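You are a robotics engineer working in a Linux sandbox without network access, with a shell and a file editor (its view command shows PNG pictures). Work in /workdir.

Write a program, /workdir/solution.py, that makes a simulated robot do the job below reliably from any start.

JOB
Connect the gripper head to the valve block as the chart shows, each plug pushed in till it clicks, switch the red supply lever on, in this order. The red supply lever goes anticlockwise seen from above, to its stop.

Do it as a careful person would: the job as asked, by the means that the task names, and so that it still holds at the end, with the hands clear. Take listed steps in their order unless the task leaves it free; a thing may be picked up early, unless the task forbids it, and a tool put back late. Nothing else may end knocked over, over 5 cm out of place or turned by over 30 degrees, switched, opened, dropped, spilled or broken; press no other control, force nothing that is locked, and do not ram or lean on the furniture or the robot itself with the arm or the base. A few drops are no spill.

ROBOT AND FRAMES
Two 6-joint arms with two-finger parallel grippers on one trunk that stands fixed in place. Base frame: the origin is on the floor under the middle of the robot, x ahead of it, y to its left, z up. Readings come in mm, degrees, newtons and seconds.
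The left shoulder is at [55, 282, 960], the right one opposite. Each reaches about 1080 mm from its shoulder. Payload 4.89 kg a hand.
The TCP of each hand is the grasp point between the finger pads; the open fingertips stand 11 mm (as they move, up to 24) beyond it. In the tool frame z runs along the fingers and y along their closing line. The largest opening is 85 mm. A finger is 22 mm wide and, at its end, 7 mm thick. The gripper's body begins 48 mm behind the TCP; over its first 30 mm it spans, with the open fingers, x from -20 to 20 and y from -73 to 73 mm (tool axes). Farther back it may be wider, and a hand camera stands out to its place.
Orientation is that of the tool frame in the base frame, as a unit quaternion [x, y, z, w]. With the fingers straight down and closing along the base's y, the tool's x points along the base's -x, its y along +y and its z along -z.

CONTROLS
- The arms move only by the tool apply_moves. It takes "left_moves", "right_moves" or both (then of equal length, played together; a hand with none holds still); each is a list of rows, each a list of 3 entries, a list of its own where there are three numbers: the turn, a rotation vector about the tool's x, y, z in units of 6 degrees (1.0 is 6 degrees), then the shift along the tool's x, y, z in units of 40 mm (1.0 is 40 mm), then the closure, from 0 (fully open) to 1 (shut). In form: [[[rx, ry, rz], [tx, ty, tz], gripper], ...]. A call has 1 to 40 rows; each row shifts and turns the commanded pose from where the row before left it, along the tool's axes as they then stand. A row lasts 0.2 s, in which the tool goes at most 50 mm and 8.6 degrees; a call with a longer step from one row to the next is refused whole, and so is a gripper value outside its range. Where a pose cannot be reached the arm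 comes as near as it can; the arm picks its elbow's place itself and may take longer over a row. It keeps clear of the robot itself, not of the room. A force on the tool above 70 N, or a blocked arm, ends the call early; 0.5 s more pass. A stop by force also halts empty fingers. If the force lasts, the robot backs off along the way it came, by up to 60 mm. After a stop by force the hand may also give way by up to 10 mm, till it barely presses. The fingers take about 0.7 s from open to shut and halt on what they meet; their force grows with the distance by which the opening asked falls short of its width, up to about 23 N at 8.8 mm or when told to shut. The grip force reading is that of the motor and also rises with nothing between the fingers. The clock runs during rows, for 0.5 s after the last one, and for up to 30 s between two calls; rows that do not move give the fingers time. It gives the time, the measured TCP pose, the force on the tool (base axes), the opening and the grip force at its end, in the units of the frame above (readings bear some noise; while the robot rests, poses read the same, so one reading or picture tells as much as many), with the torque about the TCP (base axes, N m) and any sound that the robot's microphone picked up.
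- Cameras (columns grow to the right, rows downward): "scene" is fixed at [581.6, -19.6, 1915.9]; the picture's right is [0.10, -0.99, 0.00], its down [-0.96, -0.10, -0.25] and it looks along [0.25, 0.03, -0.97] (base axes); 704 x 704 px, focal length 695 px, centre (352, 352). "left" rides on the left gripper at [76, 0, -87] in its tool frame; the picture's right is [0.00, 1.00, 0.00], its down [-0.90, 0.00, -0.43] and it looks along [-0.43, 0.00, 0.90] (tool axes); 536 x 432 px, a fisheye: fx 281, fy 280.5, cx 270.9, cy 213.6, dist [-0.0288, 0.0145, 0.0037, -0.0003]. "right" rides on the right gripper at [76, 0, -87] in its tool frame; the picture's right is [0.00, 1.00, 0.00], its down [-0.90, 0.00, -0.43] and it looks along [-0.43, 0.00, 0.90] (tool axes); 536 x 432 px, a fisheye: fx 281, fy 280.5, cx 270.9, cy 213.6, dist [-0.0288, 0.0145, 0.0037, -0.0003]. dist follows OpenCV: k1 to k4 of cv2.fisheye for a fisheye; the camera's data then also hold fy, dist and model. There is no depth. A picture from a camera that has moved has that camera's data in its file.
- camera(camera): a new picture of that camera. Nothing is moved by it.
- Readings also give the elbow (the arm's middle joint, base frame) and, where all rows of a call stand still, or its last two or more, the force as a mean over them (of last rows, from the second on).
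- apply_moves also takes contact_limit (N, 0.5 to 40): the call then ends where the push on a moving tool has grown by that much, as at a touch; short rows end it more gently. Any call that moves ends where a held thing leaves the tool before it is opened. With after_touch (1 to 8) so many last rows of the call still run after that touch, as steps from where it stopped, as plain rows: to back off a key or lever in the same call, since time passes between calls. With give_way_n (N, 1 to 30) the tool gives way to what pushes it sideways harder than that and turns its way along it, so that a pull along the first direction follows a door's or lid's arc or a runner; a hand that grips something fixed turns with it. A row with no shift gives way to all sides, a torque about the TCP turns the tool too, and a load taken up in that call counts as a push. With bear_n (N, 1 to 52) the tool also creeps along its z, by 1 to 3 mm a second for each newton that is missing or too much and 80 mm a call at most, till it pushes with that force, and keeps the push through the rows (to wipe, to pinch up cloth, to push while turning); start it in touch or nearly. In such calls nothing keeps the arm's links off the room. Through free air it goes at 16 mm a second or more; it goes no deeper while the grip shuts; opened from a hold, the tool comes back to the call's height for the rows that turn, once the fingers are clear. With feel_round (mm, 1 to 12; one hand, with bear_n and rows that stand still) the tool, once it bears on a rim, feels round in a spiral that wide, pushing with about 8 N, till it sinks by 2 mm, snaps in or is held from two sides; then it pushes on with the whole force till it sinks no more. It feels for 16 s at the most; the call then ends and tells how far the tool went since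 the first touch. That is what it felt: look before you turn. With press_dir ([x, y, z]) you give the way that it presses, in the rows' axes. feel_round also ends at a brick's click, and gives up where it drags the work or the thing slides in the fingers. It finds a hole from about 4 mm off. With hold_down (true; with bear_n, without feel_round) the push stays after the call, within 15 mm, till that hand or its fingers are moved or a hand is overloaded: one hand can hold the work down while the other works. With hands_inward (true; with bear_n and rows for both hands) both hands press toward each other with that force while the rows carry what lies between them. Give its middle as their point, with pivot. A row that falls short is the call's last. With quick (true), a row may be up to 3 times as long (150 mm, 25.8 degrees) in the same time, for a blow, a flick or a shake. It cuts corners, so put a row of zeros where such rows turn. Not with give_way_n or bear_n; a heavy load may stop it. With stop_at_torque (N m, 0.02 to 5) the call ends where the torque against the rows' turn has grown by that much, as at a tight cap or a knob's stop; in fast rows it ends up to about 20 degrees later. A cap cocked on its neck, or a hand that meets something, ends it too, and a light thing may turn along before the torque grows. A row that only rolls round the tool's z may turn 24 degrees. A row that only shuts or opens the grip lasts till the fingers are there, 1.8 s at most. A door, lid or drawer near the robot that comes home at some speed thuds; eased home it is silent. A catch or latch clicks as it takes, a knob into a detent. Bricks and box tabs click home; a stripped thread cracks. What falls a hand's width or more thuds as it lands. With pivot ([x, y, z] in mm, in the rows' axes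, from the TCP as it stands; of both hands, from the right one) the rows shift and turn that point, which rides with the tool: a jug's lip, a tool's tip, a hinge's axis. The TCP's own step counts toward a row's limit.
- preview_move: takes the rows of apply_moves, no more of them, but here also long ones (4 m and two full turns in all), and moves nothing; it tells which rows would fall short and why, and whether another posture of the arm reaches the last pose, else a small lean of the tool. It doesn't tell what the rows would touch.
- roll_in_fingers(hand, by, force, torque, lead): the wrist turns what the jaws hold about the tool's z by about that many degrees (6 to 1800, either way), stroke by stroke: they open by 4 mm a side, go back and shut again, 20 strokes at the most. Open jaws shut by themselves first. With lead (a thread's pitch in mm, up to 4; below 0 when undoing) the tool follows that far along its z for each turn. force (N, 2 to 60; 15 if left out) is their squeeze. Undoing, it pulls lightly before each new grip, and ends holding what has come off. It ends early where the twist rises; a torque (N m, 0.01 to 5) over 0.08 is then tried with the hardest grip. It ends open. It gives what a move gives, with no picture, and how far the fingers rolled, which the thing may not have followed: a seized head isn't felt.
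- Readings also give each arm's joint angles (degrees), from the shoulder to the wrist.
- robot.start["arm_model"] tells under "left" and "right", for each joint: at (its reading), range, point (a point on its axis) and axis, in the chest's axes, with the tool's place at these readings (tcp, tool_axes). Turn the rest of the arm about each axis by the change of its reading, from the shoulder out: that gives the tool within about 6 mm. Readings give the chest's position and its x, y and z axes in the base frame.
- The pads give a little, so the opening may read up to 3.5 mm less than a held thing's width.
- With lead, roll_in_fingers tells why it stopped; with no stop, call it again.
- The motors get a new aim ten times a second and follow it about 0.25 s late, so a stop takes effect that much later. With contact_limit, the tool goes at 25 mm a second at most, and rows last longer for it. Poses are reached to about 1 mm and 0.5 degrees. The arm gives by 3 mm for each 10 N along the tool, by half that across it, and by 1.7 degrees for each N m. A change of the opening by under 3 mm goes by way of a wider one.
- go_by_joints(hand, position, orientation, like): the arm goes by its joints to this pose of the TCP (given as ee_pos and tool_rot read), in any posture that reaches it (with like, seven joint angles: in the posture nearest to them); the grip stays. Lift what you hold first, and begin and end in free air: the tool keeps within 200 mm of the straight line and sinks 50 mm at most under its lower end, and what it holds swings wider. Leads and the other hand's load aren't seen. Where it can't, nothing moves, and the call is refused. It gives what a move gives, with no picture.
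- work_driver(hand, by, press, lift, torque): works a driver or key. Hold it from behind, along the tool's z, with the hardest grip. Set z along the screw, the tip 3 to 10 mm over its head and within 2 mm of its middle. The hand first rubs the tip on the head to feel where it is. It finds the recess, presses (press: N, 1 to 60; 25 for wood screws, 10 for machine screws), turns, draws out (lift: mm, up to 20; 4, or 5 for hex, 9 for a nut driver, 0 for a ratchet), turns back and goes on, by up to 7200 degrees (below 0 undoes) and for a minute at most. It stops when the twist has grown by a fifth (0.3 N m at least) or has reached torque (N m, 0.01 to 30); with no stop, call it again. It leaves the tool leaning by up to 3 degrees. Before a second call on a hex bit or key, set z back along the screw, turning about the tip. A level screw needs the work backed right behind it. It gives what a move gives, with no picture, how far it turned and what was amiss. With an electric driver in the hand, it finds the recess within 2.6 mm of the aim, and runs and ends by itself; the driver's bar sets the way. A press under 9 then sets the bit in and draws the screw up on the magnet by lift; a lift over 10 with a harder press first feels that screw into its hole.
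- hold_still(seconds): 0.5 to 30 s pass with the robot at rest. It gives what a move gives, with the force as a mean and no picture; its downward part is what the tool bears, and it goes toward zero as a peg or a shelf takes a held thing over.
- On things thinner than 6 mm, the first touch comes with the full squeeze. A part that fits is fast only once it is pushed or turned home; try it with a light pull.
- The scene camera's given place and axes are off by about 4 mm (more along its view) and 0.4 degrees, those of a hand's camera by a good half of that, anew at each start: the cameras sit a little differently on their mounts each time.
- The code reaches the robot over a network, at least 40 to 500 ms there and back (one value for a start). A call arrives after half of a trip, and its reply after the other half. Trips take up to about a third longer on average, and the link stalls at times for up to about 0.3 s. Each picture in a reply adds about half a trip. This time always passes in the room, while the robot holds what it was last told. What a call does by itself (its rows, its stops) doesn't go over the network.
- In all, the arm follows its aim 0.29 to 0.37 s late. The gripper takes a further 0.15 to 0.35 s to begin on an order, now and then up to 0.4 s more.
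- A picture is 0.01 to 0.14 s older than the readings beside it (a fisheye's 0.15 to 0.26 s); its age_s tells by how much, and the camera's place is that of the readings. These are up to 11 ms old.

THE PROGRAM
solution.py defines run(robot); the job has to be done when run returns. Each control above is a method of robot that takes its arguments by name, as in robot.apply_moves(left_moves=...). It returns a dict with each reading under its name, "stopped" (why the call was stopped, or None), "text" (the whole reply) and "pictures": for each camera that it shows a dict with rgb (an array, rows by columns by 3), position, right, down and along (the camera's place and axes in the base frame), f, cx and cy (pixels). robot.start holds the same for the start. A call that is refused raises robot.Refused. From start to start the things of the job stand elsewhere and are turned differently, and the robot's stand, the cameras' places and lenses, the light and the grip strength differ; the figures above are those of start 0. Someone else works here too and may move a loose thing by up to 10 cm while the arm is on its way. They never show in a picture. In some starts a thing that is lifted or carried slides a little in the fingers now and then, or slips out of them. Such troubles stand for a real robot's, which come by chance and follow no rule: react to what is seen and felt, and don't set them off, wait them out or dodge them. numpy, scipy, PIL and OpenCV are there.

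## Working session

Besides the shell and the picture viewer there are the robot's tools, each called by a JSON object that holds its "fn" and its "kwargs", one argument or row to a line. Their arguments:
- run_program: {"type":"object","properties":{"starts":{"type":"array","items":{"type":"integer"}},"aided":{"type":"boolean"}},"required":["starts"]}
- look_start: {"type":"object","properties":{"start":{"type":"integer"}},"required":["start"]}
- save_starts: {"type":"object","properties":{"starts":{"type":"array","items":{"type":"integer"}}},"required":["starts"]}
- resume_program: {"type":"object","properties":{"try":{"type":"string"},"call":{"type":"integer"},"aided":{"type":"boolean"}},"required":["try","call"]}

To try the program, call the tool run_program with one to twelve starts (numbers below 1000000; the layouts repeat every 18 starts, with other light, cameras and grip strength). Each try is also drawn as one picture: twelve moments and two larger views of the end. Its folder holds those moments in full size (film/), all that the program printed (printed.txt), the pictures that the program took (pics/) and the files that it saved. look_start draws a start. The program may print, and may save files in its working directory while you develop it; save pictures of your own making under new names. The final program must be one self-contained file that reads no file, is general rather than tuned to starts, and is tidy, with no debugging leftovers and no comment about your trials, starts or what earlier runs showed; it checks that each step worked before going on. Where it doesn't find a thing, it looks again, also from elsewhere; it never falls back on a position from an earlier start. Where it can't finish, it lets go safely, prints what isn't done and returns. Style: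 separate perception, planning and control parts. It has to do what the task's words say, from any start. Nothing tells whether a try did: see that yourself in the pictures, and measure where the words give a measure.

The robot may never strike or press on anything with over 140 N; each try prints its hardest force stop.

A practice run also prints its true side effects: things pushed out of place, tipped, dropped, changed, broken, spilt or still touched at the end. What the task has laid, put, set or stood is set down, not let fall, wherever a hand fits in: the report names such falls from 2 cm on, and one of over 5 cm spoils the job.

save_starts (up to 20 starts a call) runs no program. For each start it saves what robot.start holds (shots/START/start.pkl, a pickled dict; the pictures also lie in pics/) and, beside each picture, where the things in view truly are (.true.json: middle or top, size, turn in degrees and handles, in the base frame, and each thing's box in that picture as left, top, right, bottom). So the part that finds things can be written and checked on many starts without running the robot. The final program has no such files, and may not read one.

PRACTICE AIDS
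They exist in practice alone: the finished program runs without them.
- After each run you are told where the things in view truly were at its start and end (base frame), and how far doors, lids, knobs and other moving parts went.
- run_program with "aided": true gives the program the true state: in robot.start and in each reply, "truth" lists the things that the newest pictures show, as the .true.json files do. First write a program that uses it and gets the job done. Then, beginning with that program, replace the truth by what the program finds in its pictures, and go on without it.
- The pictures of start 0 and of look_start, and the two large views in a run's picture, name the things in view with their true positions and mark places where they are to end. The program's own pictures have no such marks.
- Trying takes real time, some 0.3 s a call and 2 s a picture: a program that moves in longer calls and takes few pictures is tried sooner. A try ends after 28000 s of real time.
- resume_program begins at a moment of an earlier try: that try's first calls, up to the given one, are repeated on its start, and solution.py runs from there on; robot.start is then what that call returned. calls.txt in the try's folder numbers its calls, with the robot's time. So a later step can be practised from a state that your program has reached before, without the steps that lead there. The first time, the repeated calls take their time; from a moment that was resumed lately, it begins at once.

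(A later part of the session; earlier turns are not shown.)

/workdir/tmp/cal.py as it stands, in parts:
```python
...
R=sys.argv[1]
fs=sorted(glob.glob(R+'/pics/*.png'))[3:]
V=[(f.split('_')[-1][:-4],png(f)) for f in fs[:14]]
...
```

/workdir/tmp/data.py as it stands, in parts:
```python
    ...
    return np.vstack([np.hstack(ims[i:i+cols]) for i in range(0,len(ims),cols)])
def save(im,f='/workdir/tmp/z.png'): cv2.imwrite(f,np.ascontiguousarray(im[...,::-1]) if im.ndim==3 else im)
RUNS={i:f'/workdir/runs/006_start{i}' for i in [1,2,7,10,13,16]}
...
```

{"fn": "run_program", "kwargs": {
  "starts": [978660,334117,420446,268761,319684,263813,171726,380833,597788,694125,757162,316541]
}}

```text
start 978660: the program ran to its end; ended at 852 s after 361 calls; force stops 0; side effects: none; picture: runs/039_start978660/film.png
truly, at the start (base frame, mm): blue air line middle [668.0, 420.0, 728.0]; air coupling middle [812.0, 366.0, 737.0], turned -117.0 degrees; air coupling middle [735.0, 370.0, 737.0], turned -117.0 degrees; blue air line middle [843.0, 243.0, 733.0]; air coupling middle [996.0, 253.0, 737.0], turned -91.0 degrees; air coupling middle [926.0, 223.0, 737.0], turned -91.0 degrees; blue air line middle [680.0, 275.0, 734.0]; air coupling middle [817.0, 206.0, 737.0], turned -122.0 degrees; air coupling middle [741.0, 216.0, 737.0], turned -121.0 degrees; blue air line middle [869.0, -387.0, 733.0]; air coupling middle [934.0, -333.0, 737.0], turned -62.0 degrees; air coupling middle [1011.0, -328.0, 737.0], turned -62.0 degrees; grey sensor lead middle [912.0, -274.0, 733.0]; sensor plug middle [988.0, -221.0, 737.0], turned -115.0 degrees; sensor plug middle [1038.0, -279.0, 737.0], turned -115.0 degrees; grey sensor lead middle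 [686.0, -464.0, 733.0]
truly, at the end (base frame, mm): blue air line middle [712.0, -51.0, 757.0]; air coupling middle [802.0, 63.0, 775.0], turned -90.0 degrees; air coupling middle [802.0, -123.0, 775.0], turned 89.0 degrees; blue air line middle [712.0, -13.0, 755.0]; air coupling middle [802.0, 131.0, 775.0], turned -90.0 degrees; air coupling middle [802.0, -157.0, 775.0], turned 89.0 degrees; blue air line middle [720.0, 49.0, 758.0]; air coupling middle [802.0, -89.0, 775.0], turned -90.0 degrees; air coupling middle [802.0, 165.0, 775.0], turned -89.0 degrees; blue air line middle [709.0, -6.0, 756.0]; air coupling middle [802.0, -55.0, 775.0], turned -90.0 degrees; air coupling middle [802.0, 97.0, 775.0], turned -90.0 degrees; grey sensor lead middle [713.0, -115.0, 761.0]; sensor plug middle [801.0, -191.0, 775.0], turned -90.0 degrees; sensor plug middle [802.0, -5.0, 775.0], turned -90.0 degrees; grey sensor lead middle [702.0, -89.0, 761.0]
The chart says: 1-B, 2-D, 3-A, 4-C, 5-F, 6-E
Port 2: the plug is home.
Port D: the plug is home.
Port 1: the plug is home.
Port B: the plug is home.
Port 4: the plug is home.
Port C: the plug is home.
Port A: the plug is home.
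Port 3: the plug is home.
Port 5: the plug is home.
Port F: the plug is home.
Port E: the plug is home.
Port 6: the plug is home.
Done: all leads are connected and the supply is on.

start 334117: the program ran to its end; ended at 852 s after 332 calls; force stops 0; side effects: none; picture: runs/039_start334117/film.png
truly, at the start (base frame, mm): blue air line middle [806.0, 286.0, 733.0]; air coupling middle [960.0, 275.0, 737.0], turned -99.0 degrees; air coupling middle [886.0, 255.0, 737.0], turned -99.0 degrees; blue air line middle [940.0, 140.0, 733.0]; air coupling middle [1065.0, 222.0, 737.0], turned -53.0 degrees; air coupling middle [1028.0, 155.0, 737.0], turned -53.0 degrees; blue air line middle [680.0, 116.0, 732.0]; air coupling middle [833.0, 109.0, 737.0], turned -97.0 degrees; air coupling middle [760.0, 87.0, 737.0], turned -97.0 degrees; blue air line middle [890.0, -405.0, 734.0]; air coupling middle [977.0, -392.0, 737.0], turned -89.0 degrees; air coupling middle [1039.0, -407.0, 737.0], turned -84.0 degrees; grey sensor lead middle [907.0, -431.0, 739.0]; sensor plug middle [977.0, -465.0, 737.0], turned 75.0 degrees; sensor plug middle [1046.0, -499.0, 738.0], turned 59.0 degrees; grey sensor lead middle [785.0, -559.0, 733.0]
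truly, at the end (base frame, mm): blue air line middle [760.0, -149.0, 761.0]; air coupling middle [852.0, -37.0, 775.0], turned -90.0 degrees; air coupling middle [852.0, -223.0, 775.0], turned 90.0 degrees; blue air line middle [758.0, -110.0, 761.0]; air coupling middle [852.0, -3.0, 775.0], turned -90.0 degrees; air coupling middle [852.0, -155.0, 775.0], turned -90.0 degrees; blue air line middle [766.0, -112.0, 753.0]; air coupling middle [852.0, -257.0, 775.0], turned -90.0 degrees; air coupling middle [852.0, 31.0, 775.0], turned -90.0 degrees; blue air line middle [774.0, -54.0, 759.0]; air coupling middle [852.0, 65.0, 775.0], turned -90.0 degrees; air coupling middle [852.0, -189.0, 775.0], turned 90.0 degrees; grey sensor lead middle [757.0, -193.0, 753.0]; sensor plug middle [852.0, -105.0, 774.0], turned 90.0 degrees; sensor plug middle [851.0, -291.0, 775.0], turned 90.0 degrees; grey sensor lead middle [767.0, -198.0, 759.0]
The chart says: 1-B, 2-D, 3-A, 4-C, 5-F, 6-E
Port 2: the plug is home.
Port D: the plug is home.
Port 5: the plug is home.
Port F: the plug is home.
Port E: the plug is home.
Port 6: the plug is home.
Port B: the plug is home.
Port 1: the plug is home.
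Port 4: the plug is home.
Port C: the plug is home.
Port 3: the plug is home.
Port A: the plug is home.
Done: all leads are connected and the supply is on.

start 420446: the program ran to its end; ended at 964 s after 409 calls; force stops 0; side effects: none; picture: runs/039_start420446/film.png
truly, at the start (base frame, mm): blue air line middle [356.0, 141.0, 733.0]; air coupling middle [478.0, 234.0, 737.0], turned -57.0 degrees; air coupling middle [436.0, 170.0, 737.0], turned -57.0 degrees; blue air line middle [530.0, 184.0, 733.0]; air coupling middle [629.0, 302.0, 737.0], turned -45.0 degrees; air coupling middle [602.0, 231.0, 737.0], turned -45.0 degrees; blue air line middle [620.0, 136.0, 734.0]; air coupling middle [718.0, 229.0, 737.0], turned -30.0 degrees; air coupling middle [710.0, 153.0, 737.0], turned -30.0 degrees; blue air line middle [983.0, -242.0, 733.0]; air coupling middle [1003.0, -160.0, 737.0], turned -26.0 degrees; air coupling middle [1062.0, -110.0, 737.0], turned -26.0 degrees; grey sensor lead middle [889.0, -421.0, 733.0]; sensor plug middle [928.0, -345.0, 737.0], turned -40.0 degrees; sensor plug middle [996.0, -311.0, 737.0], turned -39.0 degrees; grey sensor lead middle [993.0, -441.0, 733.0]
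truly, at the end (base frame, mm): blue air line middle [678.0, -168.0, 756.0]; air coupling middle [664.0, -25.0, 775.0], turned -45.0 degrees; air coupling middle [795.0, -157.0, 775.0], turned 135.0 degrees; blue air line middle [610.0, -103.0, 748.0]; air coupling middle [771.0, -132.0, 775.0], turned -45.0 degrees; air coupling middle [592.0, 47.0, 775.0], turned 135.0 degrees; blue air line middle [656.0, -129.0, 765.0]; air coupling middle [819.0, -181.0, 775.0], turned -45.0 degrees; air coupling middle [616.0, 23.0, 775.0], turned -45.0 degrees; blue air line middle [612.0, -104.0, 764.0]; air coupling middle [640.0, -1.0, 775.0], turned 135.0 degrees; air coupling middle [747.0, -108.0, 775.0], turned 135.0 degrees; grey sensor lead middle [724.0, -217.0, 758.0]; sensor plug middle [843.0, -205.0, 775.0], turned -45.0 degrees; sensor plug middle [712.0, -73.0, 775.0], turned -45.0 degrees; grey sensor lead middle [719.0, -186.0, 762.0]
The chart says: 1-B, 2-D, 3-A, 4-C, 5-F, 6-E
Port B: the plug is home.
Port 1: the plug is home.
Port 4: the plug is home.
Port C: the plug is home.
Port 5: the plug is home.
Port F: the plug is home.
Port 6: the plug is home.
Port E: the plug is home.
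Port 2: the plug is home.
Port D: the plug is home.
Port 3: the plug is home.
Port A: the plug is home.
Done: all leads are connected and the supply is on.

start 268761: the program ran to its end; ended at 920 s after 349 calls; force stops 0; side effects: none; picture: runs/039_start268761/film.png
truly, at the start (base frame, mm): blue air line middle [781.0, 386.0, 733.0]; air coupling middle [935.0, 388.0, 737.0], turned -94.0 degrees; air coupling middle [863.0, 362.0, 737.0], turned -94.0 degrees; blue air line middle [925.0, 373.0, 734.0]; air coupling middle [1047.0, 290.0, 737.0], turned -118.0 degrees; air coupling middle [970.0, 296.0, 737.0], turned -118.0 degrees; blue air line middle [778.0, 256.0, 733.0]; air coupling middle [930.0, 229.0, 737.0], turned -105.0 degrees; air coupling middle [854.0, 217.0, 737.0], turned -105.0 degrees; blue air line middle [856.0, -322.0, 733.0]; air coupling middle [935.0, -291.0, 737.0], turned -81.0 degrees; air coupling middle [1009.0, -310.0, 737.0], turned -81.0 degrees; grey sensor lead middle [838.0, -406.0, 733.0]; sensor plug middle [911.0, -382.0, 737.0], turned -61.0 degrees; sensor plug middle [987.0, -375.0, 737.0], turned -61.0 degrees; grey sensor lead middle [772.0, -449.0, 733.0]
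truly, at the end (base frame, mm): blue air line middle [703.0, 41.0, 763.0]; air coupling middle [802.0, 165.0, 775.0], turned -89.0 degrees; air coupling middle [802.0, -89.0, 775.0], turned 90.0 degrees; blue air line middle [711.0, -18.0, 750.0]; air coupling middle [802.0, 131.0, 775.0], turned -90.0 degrees; air coupling middle [802.0, -157.0, 775.0], turned -90.0 degrees; blue air line middle [705.0, -4.0, 763.0]; air coupling middle [802.0, 97.0, 774.0], turned -90.0 degrees; air coupling middle [802.0, -55.0, 775.0], turned 89.0 degrees; blue air line middle [709.0, -15.0, 763.0]; air coupling middle [802.0, 63.0, 775.0], turned 91.0 degrees; air coupling middle [802.0, -123.0, 775.0], turned -90.0 degrees; grey sensor lead middle [712.0, -77.0, 759.0]; sensor plug middle [802.0, -5.0, 774.0], turned 91.0 degrees; sensor plug middle [802.0, -191.0, 775.0], turned -90.0 degrees; grey sensor lead middle [714.0, -86.0, 757.0]
The chart says: 1-B, 2-D, 3-A, 4-C, 5-F, 6-E
Port D: the plug is home.
Port 2: the plug is home.
Port 1: the plug is home.
Port B: the plug is home.
Port E: the plug is home.
Port 6: the plug is home.
Port F: the plug is home.
Port 5: the plug is home.
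Port C: the plug is home.
Port 4: the plug is home.
Port 3: the plug is home.
Port A: the plug is home.
Done: all leads are connected and the supply is on.

start 319684: the program ran to its end; ended at 881 s after 336 calls; force stops 0; side effects: none; picture: runs/039_start319684/film.png
truly, at the start (base frame, mm): blue air line middle [674.0, 371.0, 733.0]; air coupling middle [828.0, 376.0, 737.0], turned -93.0 degrees; air coupling middle [756.0, 348.0, 737.0], turned -93.0 degrees; blue air line middle [706.0, 283.0, 733.0]; air coupling middle [852.0, 330.0, 737.0], turned -77.0 degrees; air coupling middle [791.0, 284.0, 737.0], turned -77.0 degrees; blue air line middle [825.0, 352.0, 735.0]; air coupling middle [948.0, 272.0, 737.0], turned -116.0 degrees; air coupling middle [871.0, 275.0, 737.0], turned -116.0 degrees; blue air line middle [733.0, -331.0, 733.0]; air coupling middle [814.0, -304.0, 737.0], turned -84.0 degrees; air coupling middle [887.0, -328.0, 737.0], turned -84.0 degrees; grey sensor lead middle [831.0, -270.0, 735.0]; sensor plug middle [909.0, -270.0, 737.0], turned -92.0 degrees; sensor plug middle [978.0, -305.0, 737.0], turned -92.0 degrees; grey sensor lead middle [847.0, -377.0, 733.0]
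truly, at the end (base frame, mm): blue air line middle [707.0, -2.0, 760.0]; air coupling middle [802.0, 97.0, 775.0], turned -90.0 degrees; air coupling middle [802.0, -55.0, 775.0], turned 90.0 degrees; blue air line middle [709.0, -48.0, 760.0]; air coupling middle [802.0, 63.0, 775.0], turned -90.0 degrees; air coupling middle [802.0, -123.0, 775.0], turned 90.0 degrees; blue air line middle [714.0, -1.0, 750.0]; air coupling middle [802.0, 131.0, 775.0], turned -90.0 degrees; air coupling middle [802.0, -157.0, 775.0], turned 89.0 degrees; blue air line middle [723.0, 47.0, 760.0]; air coupling middle [802.0, 165.0, 775.0], turned 90.0 degrees; air coupling middle [802.0, -89.0, 775.0], turned -90.0 degrees; grey sensor lead middle [705.0, -103.0, 751.0]; sensor plug middle [802.0, -225.0, 774.0], turned -91.0 degrees; sensor plug middle [802.0, 29.0, 774.0], turned -90.0 degrees; grey sensor lead middle [712.0, -115.0, 756.0]
The chart says: 1-B, 2-D, 3-A, 4-C, 5-F, 6-E
Port 2: the plug is home.
Port D: the plug is home.
Port 5: the plug is home.
Port F: the plug is home.
Port E: the plug is home.
Port 6: the plug is home.
Port B: the plug is home.
Port 1: the plug is home.
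Port 4: the plug is home.
Port C: the plug is home.
Port 3: the plug is home.
Port A: the plug is home.
Done: all leads are connected and the supply is on.

start 263813: the program ran to its end; ended at 943 s after 369 calls; force stops 0; side effects: none; picture: runs/039_start263813/film.png
truly, at the start (base frame, mm): blue air line middle [882.0, 161.0, 735.0]; air coupling middle [1004.0, 171.0, 737.0], turned -59.0 degrees; air coupling middle [960.0, 108.0, 737.0], turned -59.0 degrees; blue air line middle [850.0, 234.0, 733.0]; air coupling middle [1004.0, 244.0, 737.0], turned -91.0 degrees; air coupling middle [933.0, 214.0, 737.0], turned -91.0 degrees; blue air line middle [702.0, 168.0, 733.0]; air coupling middle [852.0, 201.0, 737.0], turned -82.0 degrees; air coupling middle [787.0, 160.0, 737.0], turned -82.0 degrees; blue air line middle [859.0, -410.0, 733.0]; air coupling middle [942.0, -393.0, 737.0], turned -91.0 degrees; air coupling middle [1012.0, -424.0, 737.0], turned -91.0 degrees; grey sensor lead middle [785.0, -483.0, 733.0]; sensor plug middle [871.0, -461.0, 737.0], turned -86.0 degrees; sensor plug middle [936.0, -487.0, 737.0], turned -88.0 degrees; grey sensor lead middle [742.0, -549.0, 742.0]
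truly, at the end (base frame, mm): blue air line middle [707.0, -116.0, 752.0]; air coupling middle [802.0, -37.0, 775.0], turned -90.0 degrees; air coupling middle [802.0, -223.0, 775.0], turned -89.0 degrees; blue air line middle [721.0, -72.0, 757.0]; air coupling middle [802.0, 65.0, 775.0], turned -90.0 degrees; air coupling middle [801.0, -189.0, 775.0], turned 89.0 degrees; blue air line middle [703.0, -101.0, 767.0]; air coupling middle [802.0, -3.0, 775.0], turned -90.0 degrees; air coupling middle [802.0, -155.0, 775.0], turned 90.0 degrees; blue air line middle [724.0, -117.0, 757.0]; air coupling middle [802.0, -257.0, 775.0], turned -90.0 degrees; air coupling middle [801.0, 31.0, 775.0], turned -90.0 degrees; grey sensor lead middle [725.0, -186.0, 749.0]; sensor plug middle [802.0, -325.0, 775.0], turned -90.0 degrees; sensor plug middle [802.0, -71.0, 775.0], turned -90.0 degrees; grey sensor lead middle [718.0, -179.0, 758.0]
The chart says: 1-B, 2-D, 3-A, 4-C, 5-F, 6-E
Port 1: the plug is home.
Port B: the plug is home.
Port 5: the plug is home.
Port F: the plug is home.
Trouble: the plug has slid too far in the fingers
Trouble: the plug doesn't lie as it seemed to
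Port D: the plug is home.
Port 2: the plug is home.
Port E: the plug is home.
Port 6: the plug is home.
Port 4: the plug is home.
Port C: the plug is home.
Port 3: the plug is home.
Port A: the plug is home.
Done: all leads are connected and the supply is on.

start 171726: the program ran to its end; ended at 1679 s after 531 calls; force stops 0; side effects: none; picture: runs/039_start171726/film.png
truly, at the start (base frame, mm): blue air line middle [652.0, 404.0, 731.0]; air coupling middle [804.0, 381.0, 737.0], turned -104.0 degrees; air coupling middle [728.0, 368.0, 737.0], turned -104.0 degrees; blue air line middle [750.0, 299.0, 733.0]; air coupling middle [899.0, 338.0, 737.0], turned -80.0 degrees; air coupling middle [836.0, 295.0, 737.0], turned -80.0 degrees; blue air line middle [836.0, 212.0, 733.0]; air coupling middle [971.0, 269.0, 737.0], turned -58.0 degrees; air coupling middle [928.0, 206.0, 737.0], turned -58.0 degrees; blue air line middle [808.0, -290.0, 734.0]; air coupling middle [892.0, -265.0, 737.0], turned -87.0 degrees; air coupling middle [959.0, -292.0, 737.0], turned -81.0 degrees; grey sensor lead middle [874.0, -337.0, 734.0]; sensor plug middle [964.0, -357.0, 737.0], turned -113.0 degrees; sensor plug middle [1003.0, -407.0, 737.0], turned -106.0 degrees; grey sensor lead middle [791.0, -471.0, 733.0]
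truly, at the end (base frame, mm): blue air line middle [709.0, -6.0, 755.0]; air coupling middle [802.0, -123.0, 775.0], turned -90.0 degrees; air coupling middle [802.0, 63.0, 775.0], turned -90.0 degrees; blue air line middle [716.0, -21.0, 751.0]; air coupling middle [802.0, -157.0, 775.0], turned -90.0 degrees; air coupling middle [802.0, 131.0, 775.0], turned 90.0 degrees; blue air line middle [712.0, -7.0, 759.0]; air coupling middle [802.0, 97.0, 775.0], turned -90.0 degrees; air coupling middle [802.0, -55.0, 775.0], turned -90.0 degrees; blue air line middle [713.0, 26.0, 772.0]; air coupling middle [802.0, -89.0, 775.0], turned -90.0 degrees; air coupling middle [802.0, 165.0, 775.0], turned -91.0 degrees; grey sensor lead middle [725.0, -108.0, 752.0]; sensor plug middle [802.0, -225.0, 775.0], turned -91.0 degrees; sensor plug middle [802.0, 29.0, 775.0], turned -90.0 degrees; grey sensor lead middle [750.0, -99.0, 753.0]
The chart says: 1-B, 2-D, 3-A, 4-C, 5-F, 6-E
Port F: the plug is home.
Port 5: the plug is home.
Port E: the plug is home.
Port 6: the plug is home.
Port D: the plug is home.
Port 2: the plug is home.
Port 4: the plug is home.
Port C: the plug is home.
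Port 3: the plug is home.
Trouble: the plug has slid too far in the fingers
Port A: the plug is home.
Trouble: the lead's far plug doesn't come to lie where it can be taken
Trouble: the lead's far plug doesn't come to lie where it can be taken
Trouble: the plug has slid too far in the fingers
Trouble: the plug doesn't lie as it seemed to
Port B: the plug is home.
Port 1: the plug is home.
Done: all leads are connected and the supply is on.

start 380833: the program ran to its end; ended at 1383 s after 472 calls; force stops 0; side effects: none; picture: runs/039_start380833/film.png
truly, at the start (base frame, mm): blue air line middle [741.0, 369.0, 733.0]; air coupling middle [894.0, 388.0, 737.0], turned -88.0 degrees; air coupling middle [825.0, 353.0, 737.0], turned -88.0 degrees; blue air line middle [895.0, 396.0, 733.0]; air coupling middle [1040.0, 344.0, 737.0], turned -115.0 degrees; air coupling middle [963.0, 345.0, 737.0], turned -113.0 degrees; blue air line middle [717.0, 272.0, 733.0]; air coupling middle [866.0, 310.0, 737.0], turned -80.0 degrees; air coupling middle [803.0, 268.0, 737.0], turned -80.0 degrees; blue air line middle [948.0, -189.0, 735.0]; air coupling middle [1017.0, -125.0, 737.0], turned -119.0 degrees; air coupling middle [1063.0, -186.0, 737.0], turned -119.0 degrees; grey sensor lead middle [858.0, -330.0, 733.0]; sensor plug middle [940.0, -308.0, 737.0], turned -85.0 degrees; sensor plug middle [1012.0, -333.0, 737.0], turned -88.0 degrees; grey sensor lead middle [847.0, -375.0, 733.0]
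truly, at the end (base frame, mm): blue air line middle [759.0, 43.0, 754.0]; air coupling middle [852.0, 147.0, 775.0], turned -90.0 degrees; air coupling middle [852.0, -5.0, 775.0], turned 90.0 degrees; blue air line middle [760.0, 1.0, 756.0]; air coupling middle [852.0, 113.0, 775.0], turned -90.0 degrees; air coupling middle [852.0, -73.0, 775.0], turned 90.0 degrees; blue air line middle [767.0, 40.0, 755.0]; air coupling middle [852.0, -107.0, 775.0], turned 92.0 degrees; air coupling middle [852.0, 181.0, 775.0], turned -90.0 degrees; blue air line middle [783.0, 86.0, 776.0]; air coupling middle [852.0, 215.0, 775.0], turned -90.0 degrees; air coupling middle [852.0, -39.0, 775.0], turned 90.0 degrees; grey sensor lead middle [754.0, -56.0, 761.0]; sensor plug middle [852.0, -175.0, 775.0], turned 91.0 degrees; sensor plug middle [852.0, 79.0, 775.0], turned -90.0 degrees; grey sensor lead middle [760.0, -25.0, 761.0]
The chart says: 1-B, 2-D, 3-A, 4-C, 5-F, 6-E
Port 2: the plug is home.
Port D: the plug is home.
Trouble: the left arm's move ended early: stopped in row 17 (left hand): the held thing left the tool; the commanded pose is now the measured one
Port 4: the plug is home.
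Port C: the plug is home.
Port 3: the plug is home.
Port A: the plug is home.
Port 5: the plug is home.
Port F: the plug is home.
Port E: the plug is home.
Port 6: the plug is home.
Trouble: the plug doesn't lie as it seemed to
Trouble: the plug has slid too far in the fingers
Trouble: the plug doesn't lie as it seemed to
Port B: the plug is home.
Port 1: the plug is home.
Done: all leads are connected and the supply is on.

start 597788: the program ran to its end; ended at 776 s after 333 calls; force stops 0; side effects: none; picture: runs/039_start597788/film.png
truly, at the start (base frame, mm): blue air line middle [809.0, 375.0, 733.0]; air coupling middle [963.0, 378.0, 737.0], turned -94.0 degrees; air coupling middle [891.0, 351.0, 737.0], turned -94.0 degrees; blue air line middle [848.0, 329.0, 733.0]; air coupling middle [1001.0, 307.0, 737.0], turned -109.0 degrees; air coupling middle [925.0, 300.0, 737.0], turned -109.0 degrees; blue air line middle [637.0, 150.0, 732.0]; air coupling middle [782.0, 202.0, 737.0], turned -75.0 degrees; air coupling middle [722.0, 154.0, 737.0], turned -75.0 degrees; blue air line middle [698.0, -330.0, 733.0]; air coupling middle [761.0, -274.0, 737.0], turned -61.0 degrees; air coupling middle [838.0, -266.0, 737.0], turned -61.0 degrees; grey sensor lead middle [767.0, -405.0, 733.0]; sensor plug middle [843.0, -366.0, 737.0], turned -75.0 degrees; sensor plug middle [918.0, -377.0, 737.0], turned -75.0 degrees; grey sensor lead middle [703.0, -464.0, 733.0]
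truly, at the end (base frame, mm): blue air line middle [710.0, 45.0, 754.0]; air coupling middle [802.0, -55.0, 775.0], turned -90.0 degrees; air coupling middle [802.0, 97.0, 775.0], turned -90.0 degrees; blue air line middle [713.0, -47.0, 754.0]; air coupling middle [802.0, 63.0, 775.0], turned -90.0 degrees; air coupling middle [802.0, -123.0, 775.0], turned 89.0 degrees; blue air line middle [716.0, -9.0, 753.0]; air coupling middle [802.0, -157.0, 775.0], turned 91.0 degrees; air coupling middle [802.0, 131.0, 775.0], turned -90.0 degrees; blue air line middle [711.0, 30.0, 762.0]; air coupling middle [802.0, -89.0, 775.0], turned -90.0 degrees; air coupling middle [802.0, 165.0, 775.0], turned -90.0 degrees; grey sensor lead middle [734.0, -94.0, 750.0]; sensor plug middle [802.0, -191.0, 774.0], turned -90.0 degrees; sensor plug middle [801.0, -5.0, 775.0], turned -90.0 degrees; grey sensor lead middle [724.0, -86.0, 762.0]
The chart says: 1-B, 2-D, 3-A, 4-C, 5-F, 6-E
Port 2: the plug is home.
Port D: the plug is home.
Port 4: the plug is home.
Port C: the plug is home.
Port 3: the plug is home.
Port A: the plug is home.
Port B: the plug is home.
Port 1: the plug is home.
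Port 6: the plug is home.
Port E: the plug is home.
Port F: the plug is home.
Port 5: the plug is home.
Done: all leads are connected and the supply is on.

start 694125: the program ran to its end; ended at 800 s after 332 calls; force stops 0; side effects: none; picture: runs/039_start694125/film.png
truly, at the start (base frame, mm): blue air line middle [854.0, 407.0, 732.0]; air coupling middle [1006.0, 387.0, 737.0], turned -102.0 degrees; air coupling middle [931.0, 372.0, 737.0], turned -102.0 degrees; blue air line middle [756.0, 338.0, 733.0]; air coupling middle [908.0, 316.0, 737.0], turned -103.0 degrees; air coupling middle [833.0, 301.0, 737.0], turned -103.0 degrees; blue air line middle [697.0, 234.0, 733.0]; air coupling middle [850.0, 228.0, 737.0], turned -97.0 degrees; air coupling middle [777.0, 205.0, 737.0], turned -97.0 degrees; blue air line middle [888.0, -324.0, 733.0]; air coupling middle [953.0, -269.0, 737.0], turned -62.0 degrees; air coupling middle [1029.0, -264.0, 737.0], turned -62.0 degrees; grey sensor lead middle [860.0, -444.0, 734.0]; sensor plug middle [929.0, -395.0, 737.0], turned -67.0 degrees; sensor plug middle [1006.0, -397.0, 737.0], turned -67.0 degrees; grey sensor lead middle [712.0, -466.0, 733.0]
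truly, at the end (base frame, mm): blue air line middle [715.0, 51.0, 754.0]; air coupling middle [802.0, -55.0, 775.0], turned -90.0 degrees; air coupling middle [802.0, 97.0, 775.0], turned -90.0 degrees; blue air line middle [710.0, -48.0, 756.0]; air coupling middle [802.0, 63.0, 775.0], turned -90.0 degrees; air coupling middle [802.0, -123.0, 775.0], turned 90.0 degrees; blue air line middle [725.0, -7.0, 756.0]; air coupling middle [802.0, -157.0, 775.0], turned -90.0 degrees; air coupling middle [802.0, 131.0, 775.0], turned -90.0 degrees; blue air line middle [722.0, 48.0, 762.0]; air coupling middle [802.0, 165.0, 775.0], turned 91.0 degrees; air coupling middle [802.0, -89.0, 775.0], turned -90.0 degrees; grey sensor lead middle [705.0, -106.0, 759.0]; sensor plug middle [801.0, -225.0, 775.0], turned 90.0 degrees; sensor plug middle [802.0, 29.0, 774.0], turned -89.0 degrees; grey sensor lead middle [711.0, -120.0, 763.0]
The chart says: 1-B, 2-D, 3-A, 4-C, 5-F, 6-E
Port 2: the plug is home.
Port D: the plug is home.
Port 4: the plug is home.
Port C: the plug is home.
Port 3: the plug is home.
Port A: the plug is home.
Port 5: the plug is home.
Port F: the plug is home.
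Port E: the plug is home.
Port 6: the plug is home.
Port B: the plug is home.
Port 1: the plug is home.
Done: all leads are connected and the supply is on.

start 757162: the program ran to its end; ended at 923 s after 370 calls; force stops 0; side effects: none; picture: runs/039_start757162/film.png
truly, at the start (base frame, mm): blue air line middle [931.0, 504.0, 732.0]; air coupling middle [1082.0, 475.0, 737.0], turned -106.0 degrees; air coupling middle [1006.0, 465.0, 737.0], turned -106.0 degrees; blue air line middle [761.0, 445.0, 733.0]; air coupling middle [910.0, 407.0, 737.0], turned -109.0 degrees; air coupling middle [834.0, 400.0, 737.0], turned -109.0 degrees; blue air line middle [711.0, 393.0, 733.0]; air coupling middle [860.0, 355.0, 737.0], turned -109.0 degrees; air coupling middle [784.0, 348.0, 737.0], turned -109.0 degrees; blue air line middle [689.0, -147.0, 733.0]; air coupling middle [774.0, -143.0, 737.0], turned -100.0 degrees; air coupling middle [838.0, -185.0, 737.0], turned -100.0 degrees; grey sensor lead middle [933.0, -164.0, 736.0]; sensor plug middle [1014.0, -170.0, 737.0], turned -117.0 degrees; sensor plug middle [1063.0, -229.0, 737.0], turned -117.0 degrees; grey sensor lead middle [870.0, -238.0, 733.0]
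truly, at the end (base frame, mm): blue air line middle [756.0, 94.0, 764.0]; air coupling middle [852.0, 197.0, 775.0], turned -90.0 degrees; air coupling middle [852.0, 45.0, 775.0], turned 90.0 degrees; blue air line middle [765.0, 90.0, 760.0]; air coupling middle [851.0, -57.0, 775.0], turned -90.0 degrees; air coupling middle [852.0, 231.0, 775.0], turned -90.0 degrees; blue air line middle [756.0, 54.0, 770.0]; air coupling middle [852.0, 163.0, 775.0], turned -90.0 degrees; air coupling middle [852.0, -23.0, 775.0], turned 90.0 degrees; blue air line middle [776.0, 145.0, 760.0]; air coupling middle [852.0, 265.0, 775.0], turned 91.0 degrees; air coupling middle [852.0, 11.0, 775.0], turned -91.0 degrees; grey sensor lead middle [769.0, 11.0, 772.0]; sensor plug middle [852.0, -125.0, 774.0], turned -92.0 degrees; sensor plug middle [852.0, 129.0, 775.0], turned -91.0 degrees; grey sensor lead middle [763.0, 16.0, 760.0]
The chart says: 1-B, 2-D, 3-A, 4-C, 5-F, 6-E
Port E: the plug is home.
Port 6: the plug is home.
Port B: the plug is home.
Port 1: the plug is home.
Port 2: the plug is home.
Port D: the plug is home.
Trouble: the plug has slipped out of the fingers
Port 4: the plug is home.
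Port C: the plug is home.
Port 3: the plug is home.
Port A: the plug is home.
Port 5: the plug is home.
Port F: the plug is home.
Done: all leads are connected and the supply is on.

start 316541: the program ran to its end; ended at 1148 s after 555 calls; force stops 0; side effects: none; picture: runs/039_start316541/film.png
truly, at the start (base frame, mm): blue air line middle [382.0, 157.0, 733.0]; air coupling middle [512.0, 240.0, 737.0], turned -62.0 degrees; air coupling middle [465.0, 180.0, 737.0], turned -62.0 degrees; blue air line middle [560.0, 150.0, 733.0]; air coupling middle [696.0, 223.0, 737.0], turned -66.0 degrees; air coupling middle [644.0, 166.0, 737.0], turned -66.0 degrees; blue air line middle [548.0, -131.0, 733.0]; air coupling middle [594.0, 16.0, 737.0], turned -22.0 degrees; air coupling middle [597.0, -61.0, 737.0], turned -22.0 degrees; blue air line middle [956.0, -190.0, 735.0]; air coupling middle [990.0, -108.0, 737.0], turned -48.0 degrees; air coupling middle [1063.0, -83.0, 737.0], turned -48.0 degrees; grey sensor lead middle [950.0, -356.0, 733.0]; sensor plug middle [999.0, -286.0, 737.0], turned -48.0 degrees; sensor plug middle [1072.0, -262.0, 737.0], turned -48.0 degrees; grey sensor lead middle [946.0, -426.0, 733.0]
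truly, at the end (base frame, mm): blue air line middle [609.0, -107.0, 760.0]; air coupling middle [771.0, -132.0, 775.0], turned -45.0 degrees; air coupling middle [592.0, 47.0, 775.0], turned 135.0 degrees; blue air line middle [673.0, -134.0, 761.0]; air coupling middle [616.0, 23.0, 775.0], turned -44.0 degrees; air coupling middle [819.0, -181.0, 774.0], turned 132.0 degrees; blue air line middle [661.0, -136.0, 752.0]; air coupling middle [795.0, -156.0, 775.0], turned -46.0 degrees; air coupling middle [664.0, -25.0, 775.0], turned -44.0 degrees; blue air line middle [639.0, -138.0, 759.0]; air coupling middle [747.0, -108.0, 775.0], turned -45.0 degrees; air coupling middle [640.0, -1.0, 775.0], turned -44.0 degrees; grey sensor lead middle [703.0, -200.0, 750.0]; sensor plug middle [688.0, -49.0, 775.0], turned -44.0 degrees; sensor plug middle [867.0, -229.0, 774.0], turned -45.0 degrees; grey sensor lead middle [720.0, -190.0, 751.0]
The chart says: 1-B, 2-D, 3-A, 4-C, 5-F, 6-E
Port 4: the plug is home.
Port C: the plug is home.
Port 5: the plug is home.
Port F: the plug is home.
Port 6: the plug is home.
Port E: the plug is home.
Port B: the plug is home.
Port 1: the plug is home.
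Port 2: the plug is home.
Port D: the plug is home.
Trouble: the fingers missed the cable
Trouble: the fingers missed the cable
Port 3: the plug is home.
Port A: the plug is home.
Done: all leads are connected and the supply is on.
```

```bash
cd /workdir && cat > tmp/endpics.py <<'E'
import cv2,numpy as np,glob,sys
ims=[]
for d in sorted(glob.glob(f'/workdir/runs/{sys.argv[1]}_start*')):
    p=sorted(glob.glob(d+'/pics/*.png'),key=lambda f:int(f.split('/')[-1].split('_')[0]))[-1]
    a=cv2.imread(p)[::-1,::-1][100:400,60:476]
    f=cv2.imread(sorted(glob.glob(d+'/film/*.png'))[-1])
    g=f.astype(int); y=(g[...,2]-g[...,0]>70)&(g[...,1]-g[...,0]>45)
    n,lab,st,c=cv2.connectedComponentsWithStats(y.astype(np.uint8)); k=1+np.argmax(st[1:,4]*(np.abs(c[1:,0]-f.shape[1]/2)<f.shape[1]*0.27))
    b=cv2.getRectSubPix(f,(220,180),(float(c[k][0]-45),float(c[k][1]+15)))
    b=cv2.resize(b,None,fx=300/180,fy=300/180,interpolation=cv2.INTER_CUBIC)
    im=np.ascontiguousarray(np.hstack([a,b])); cv2.putText(im,d.split('start')[-1],(5,20),0,0.6,(0,255,255),2); ims.append(im)
cv2.imwrite('/workdir/tmp/z.png',np.vstack([np.hstack(ims[i:i+2]) for i in range(0,len(ims),2)]))
E
python3 tmp/endpics.py 039
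```

```text
(no output)
```

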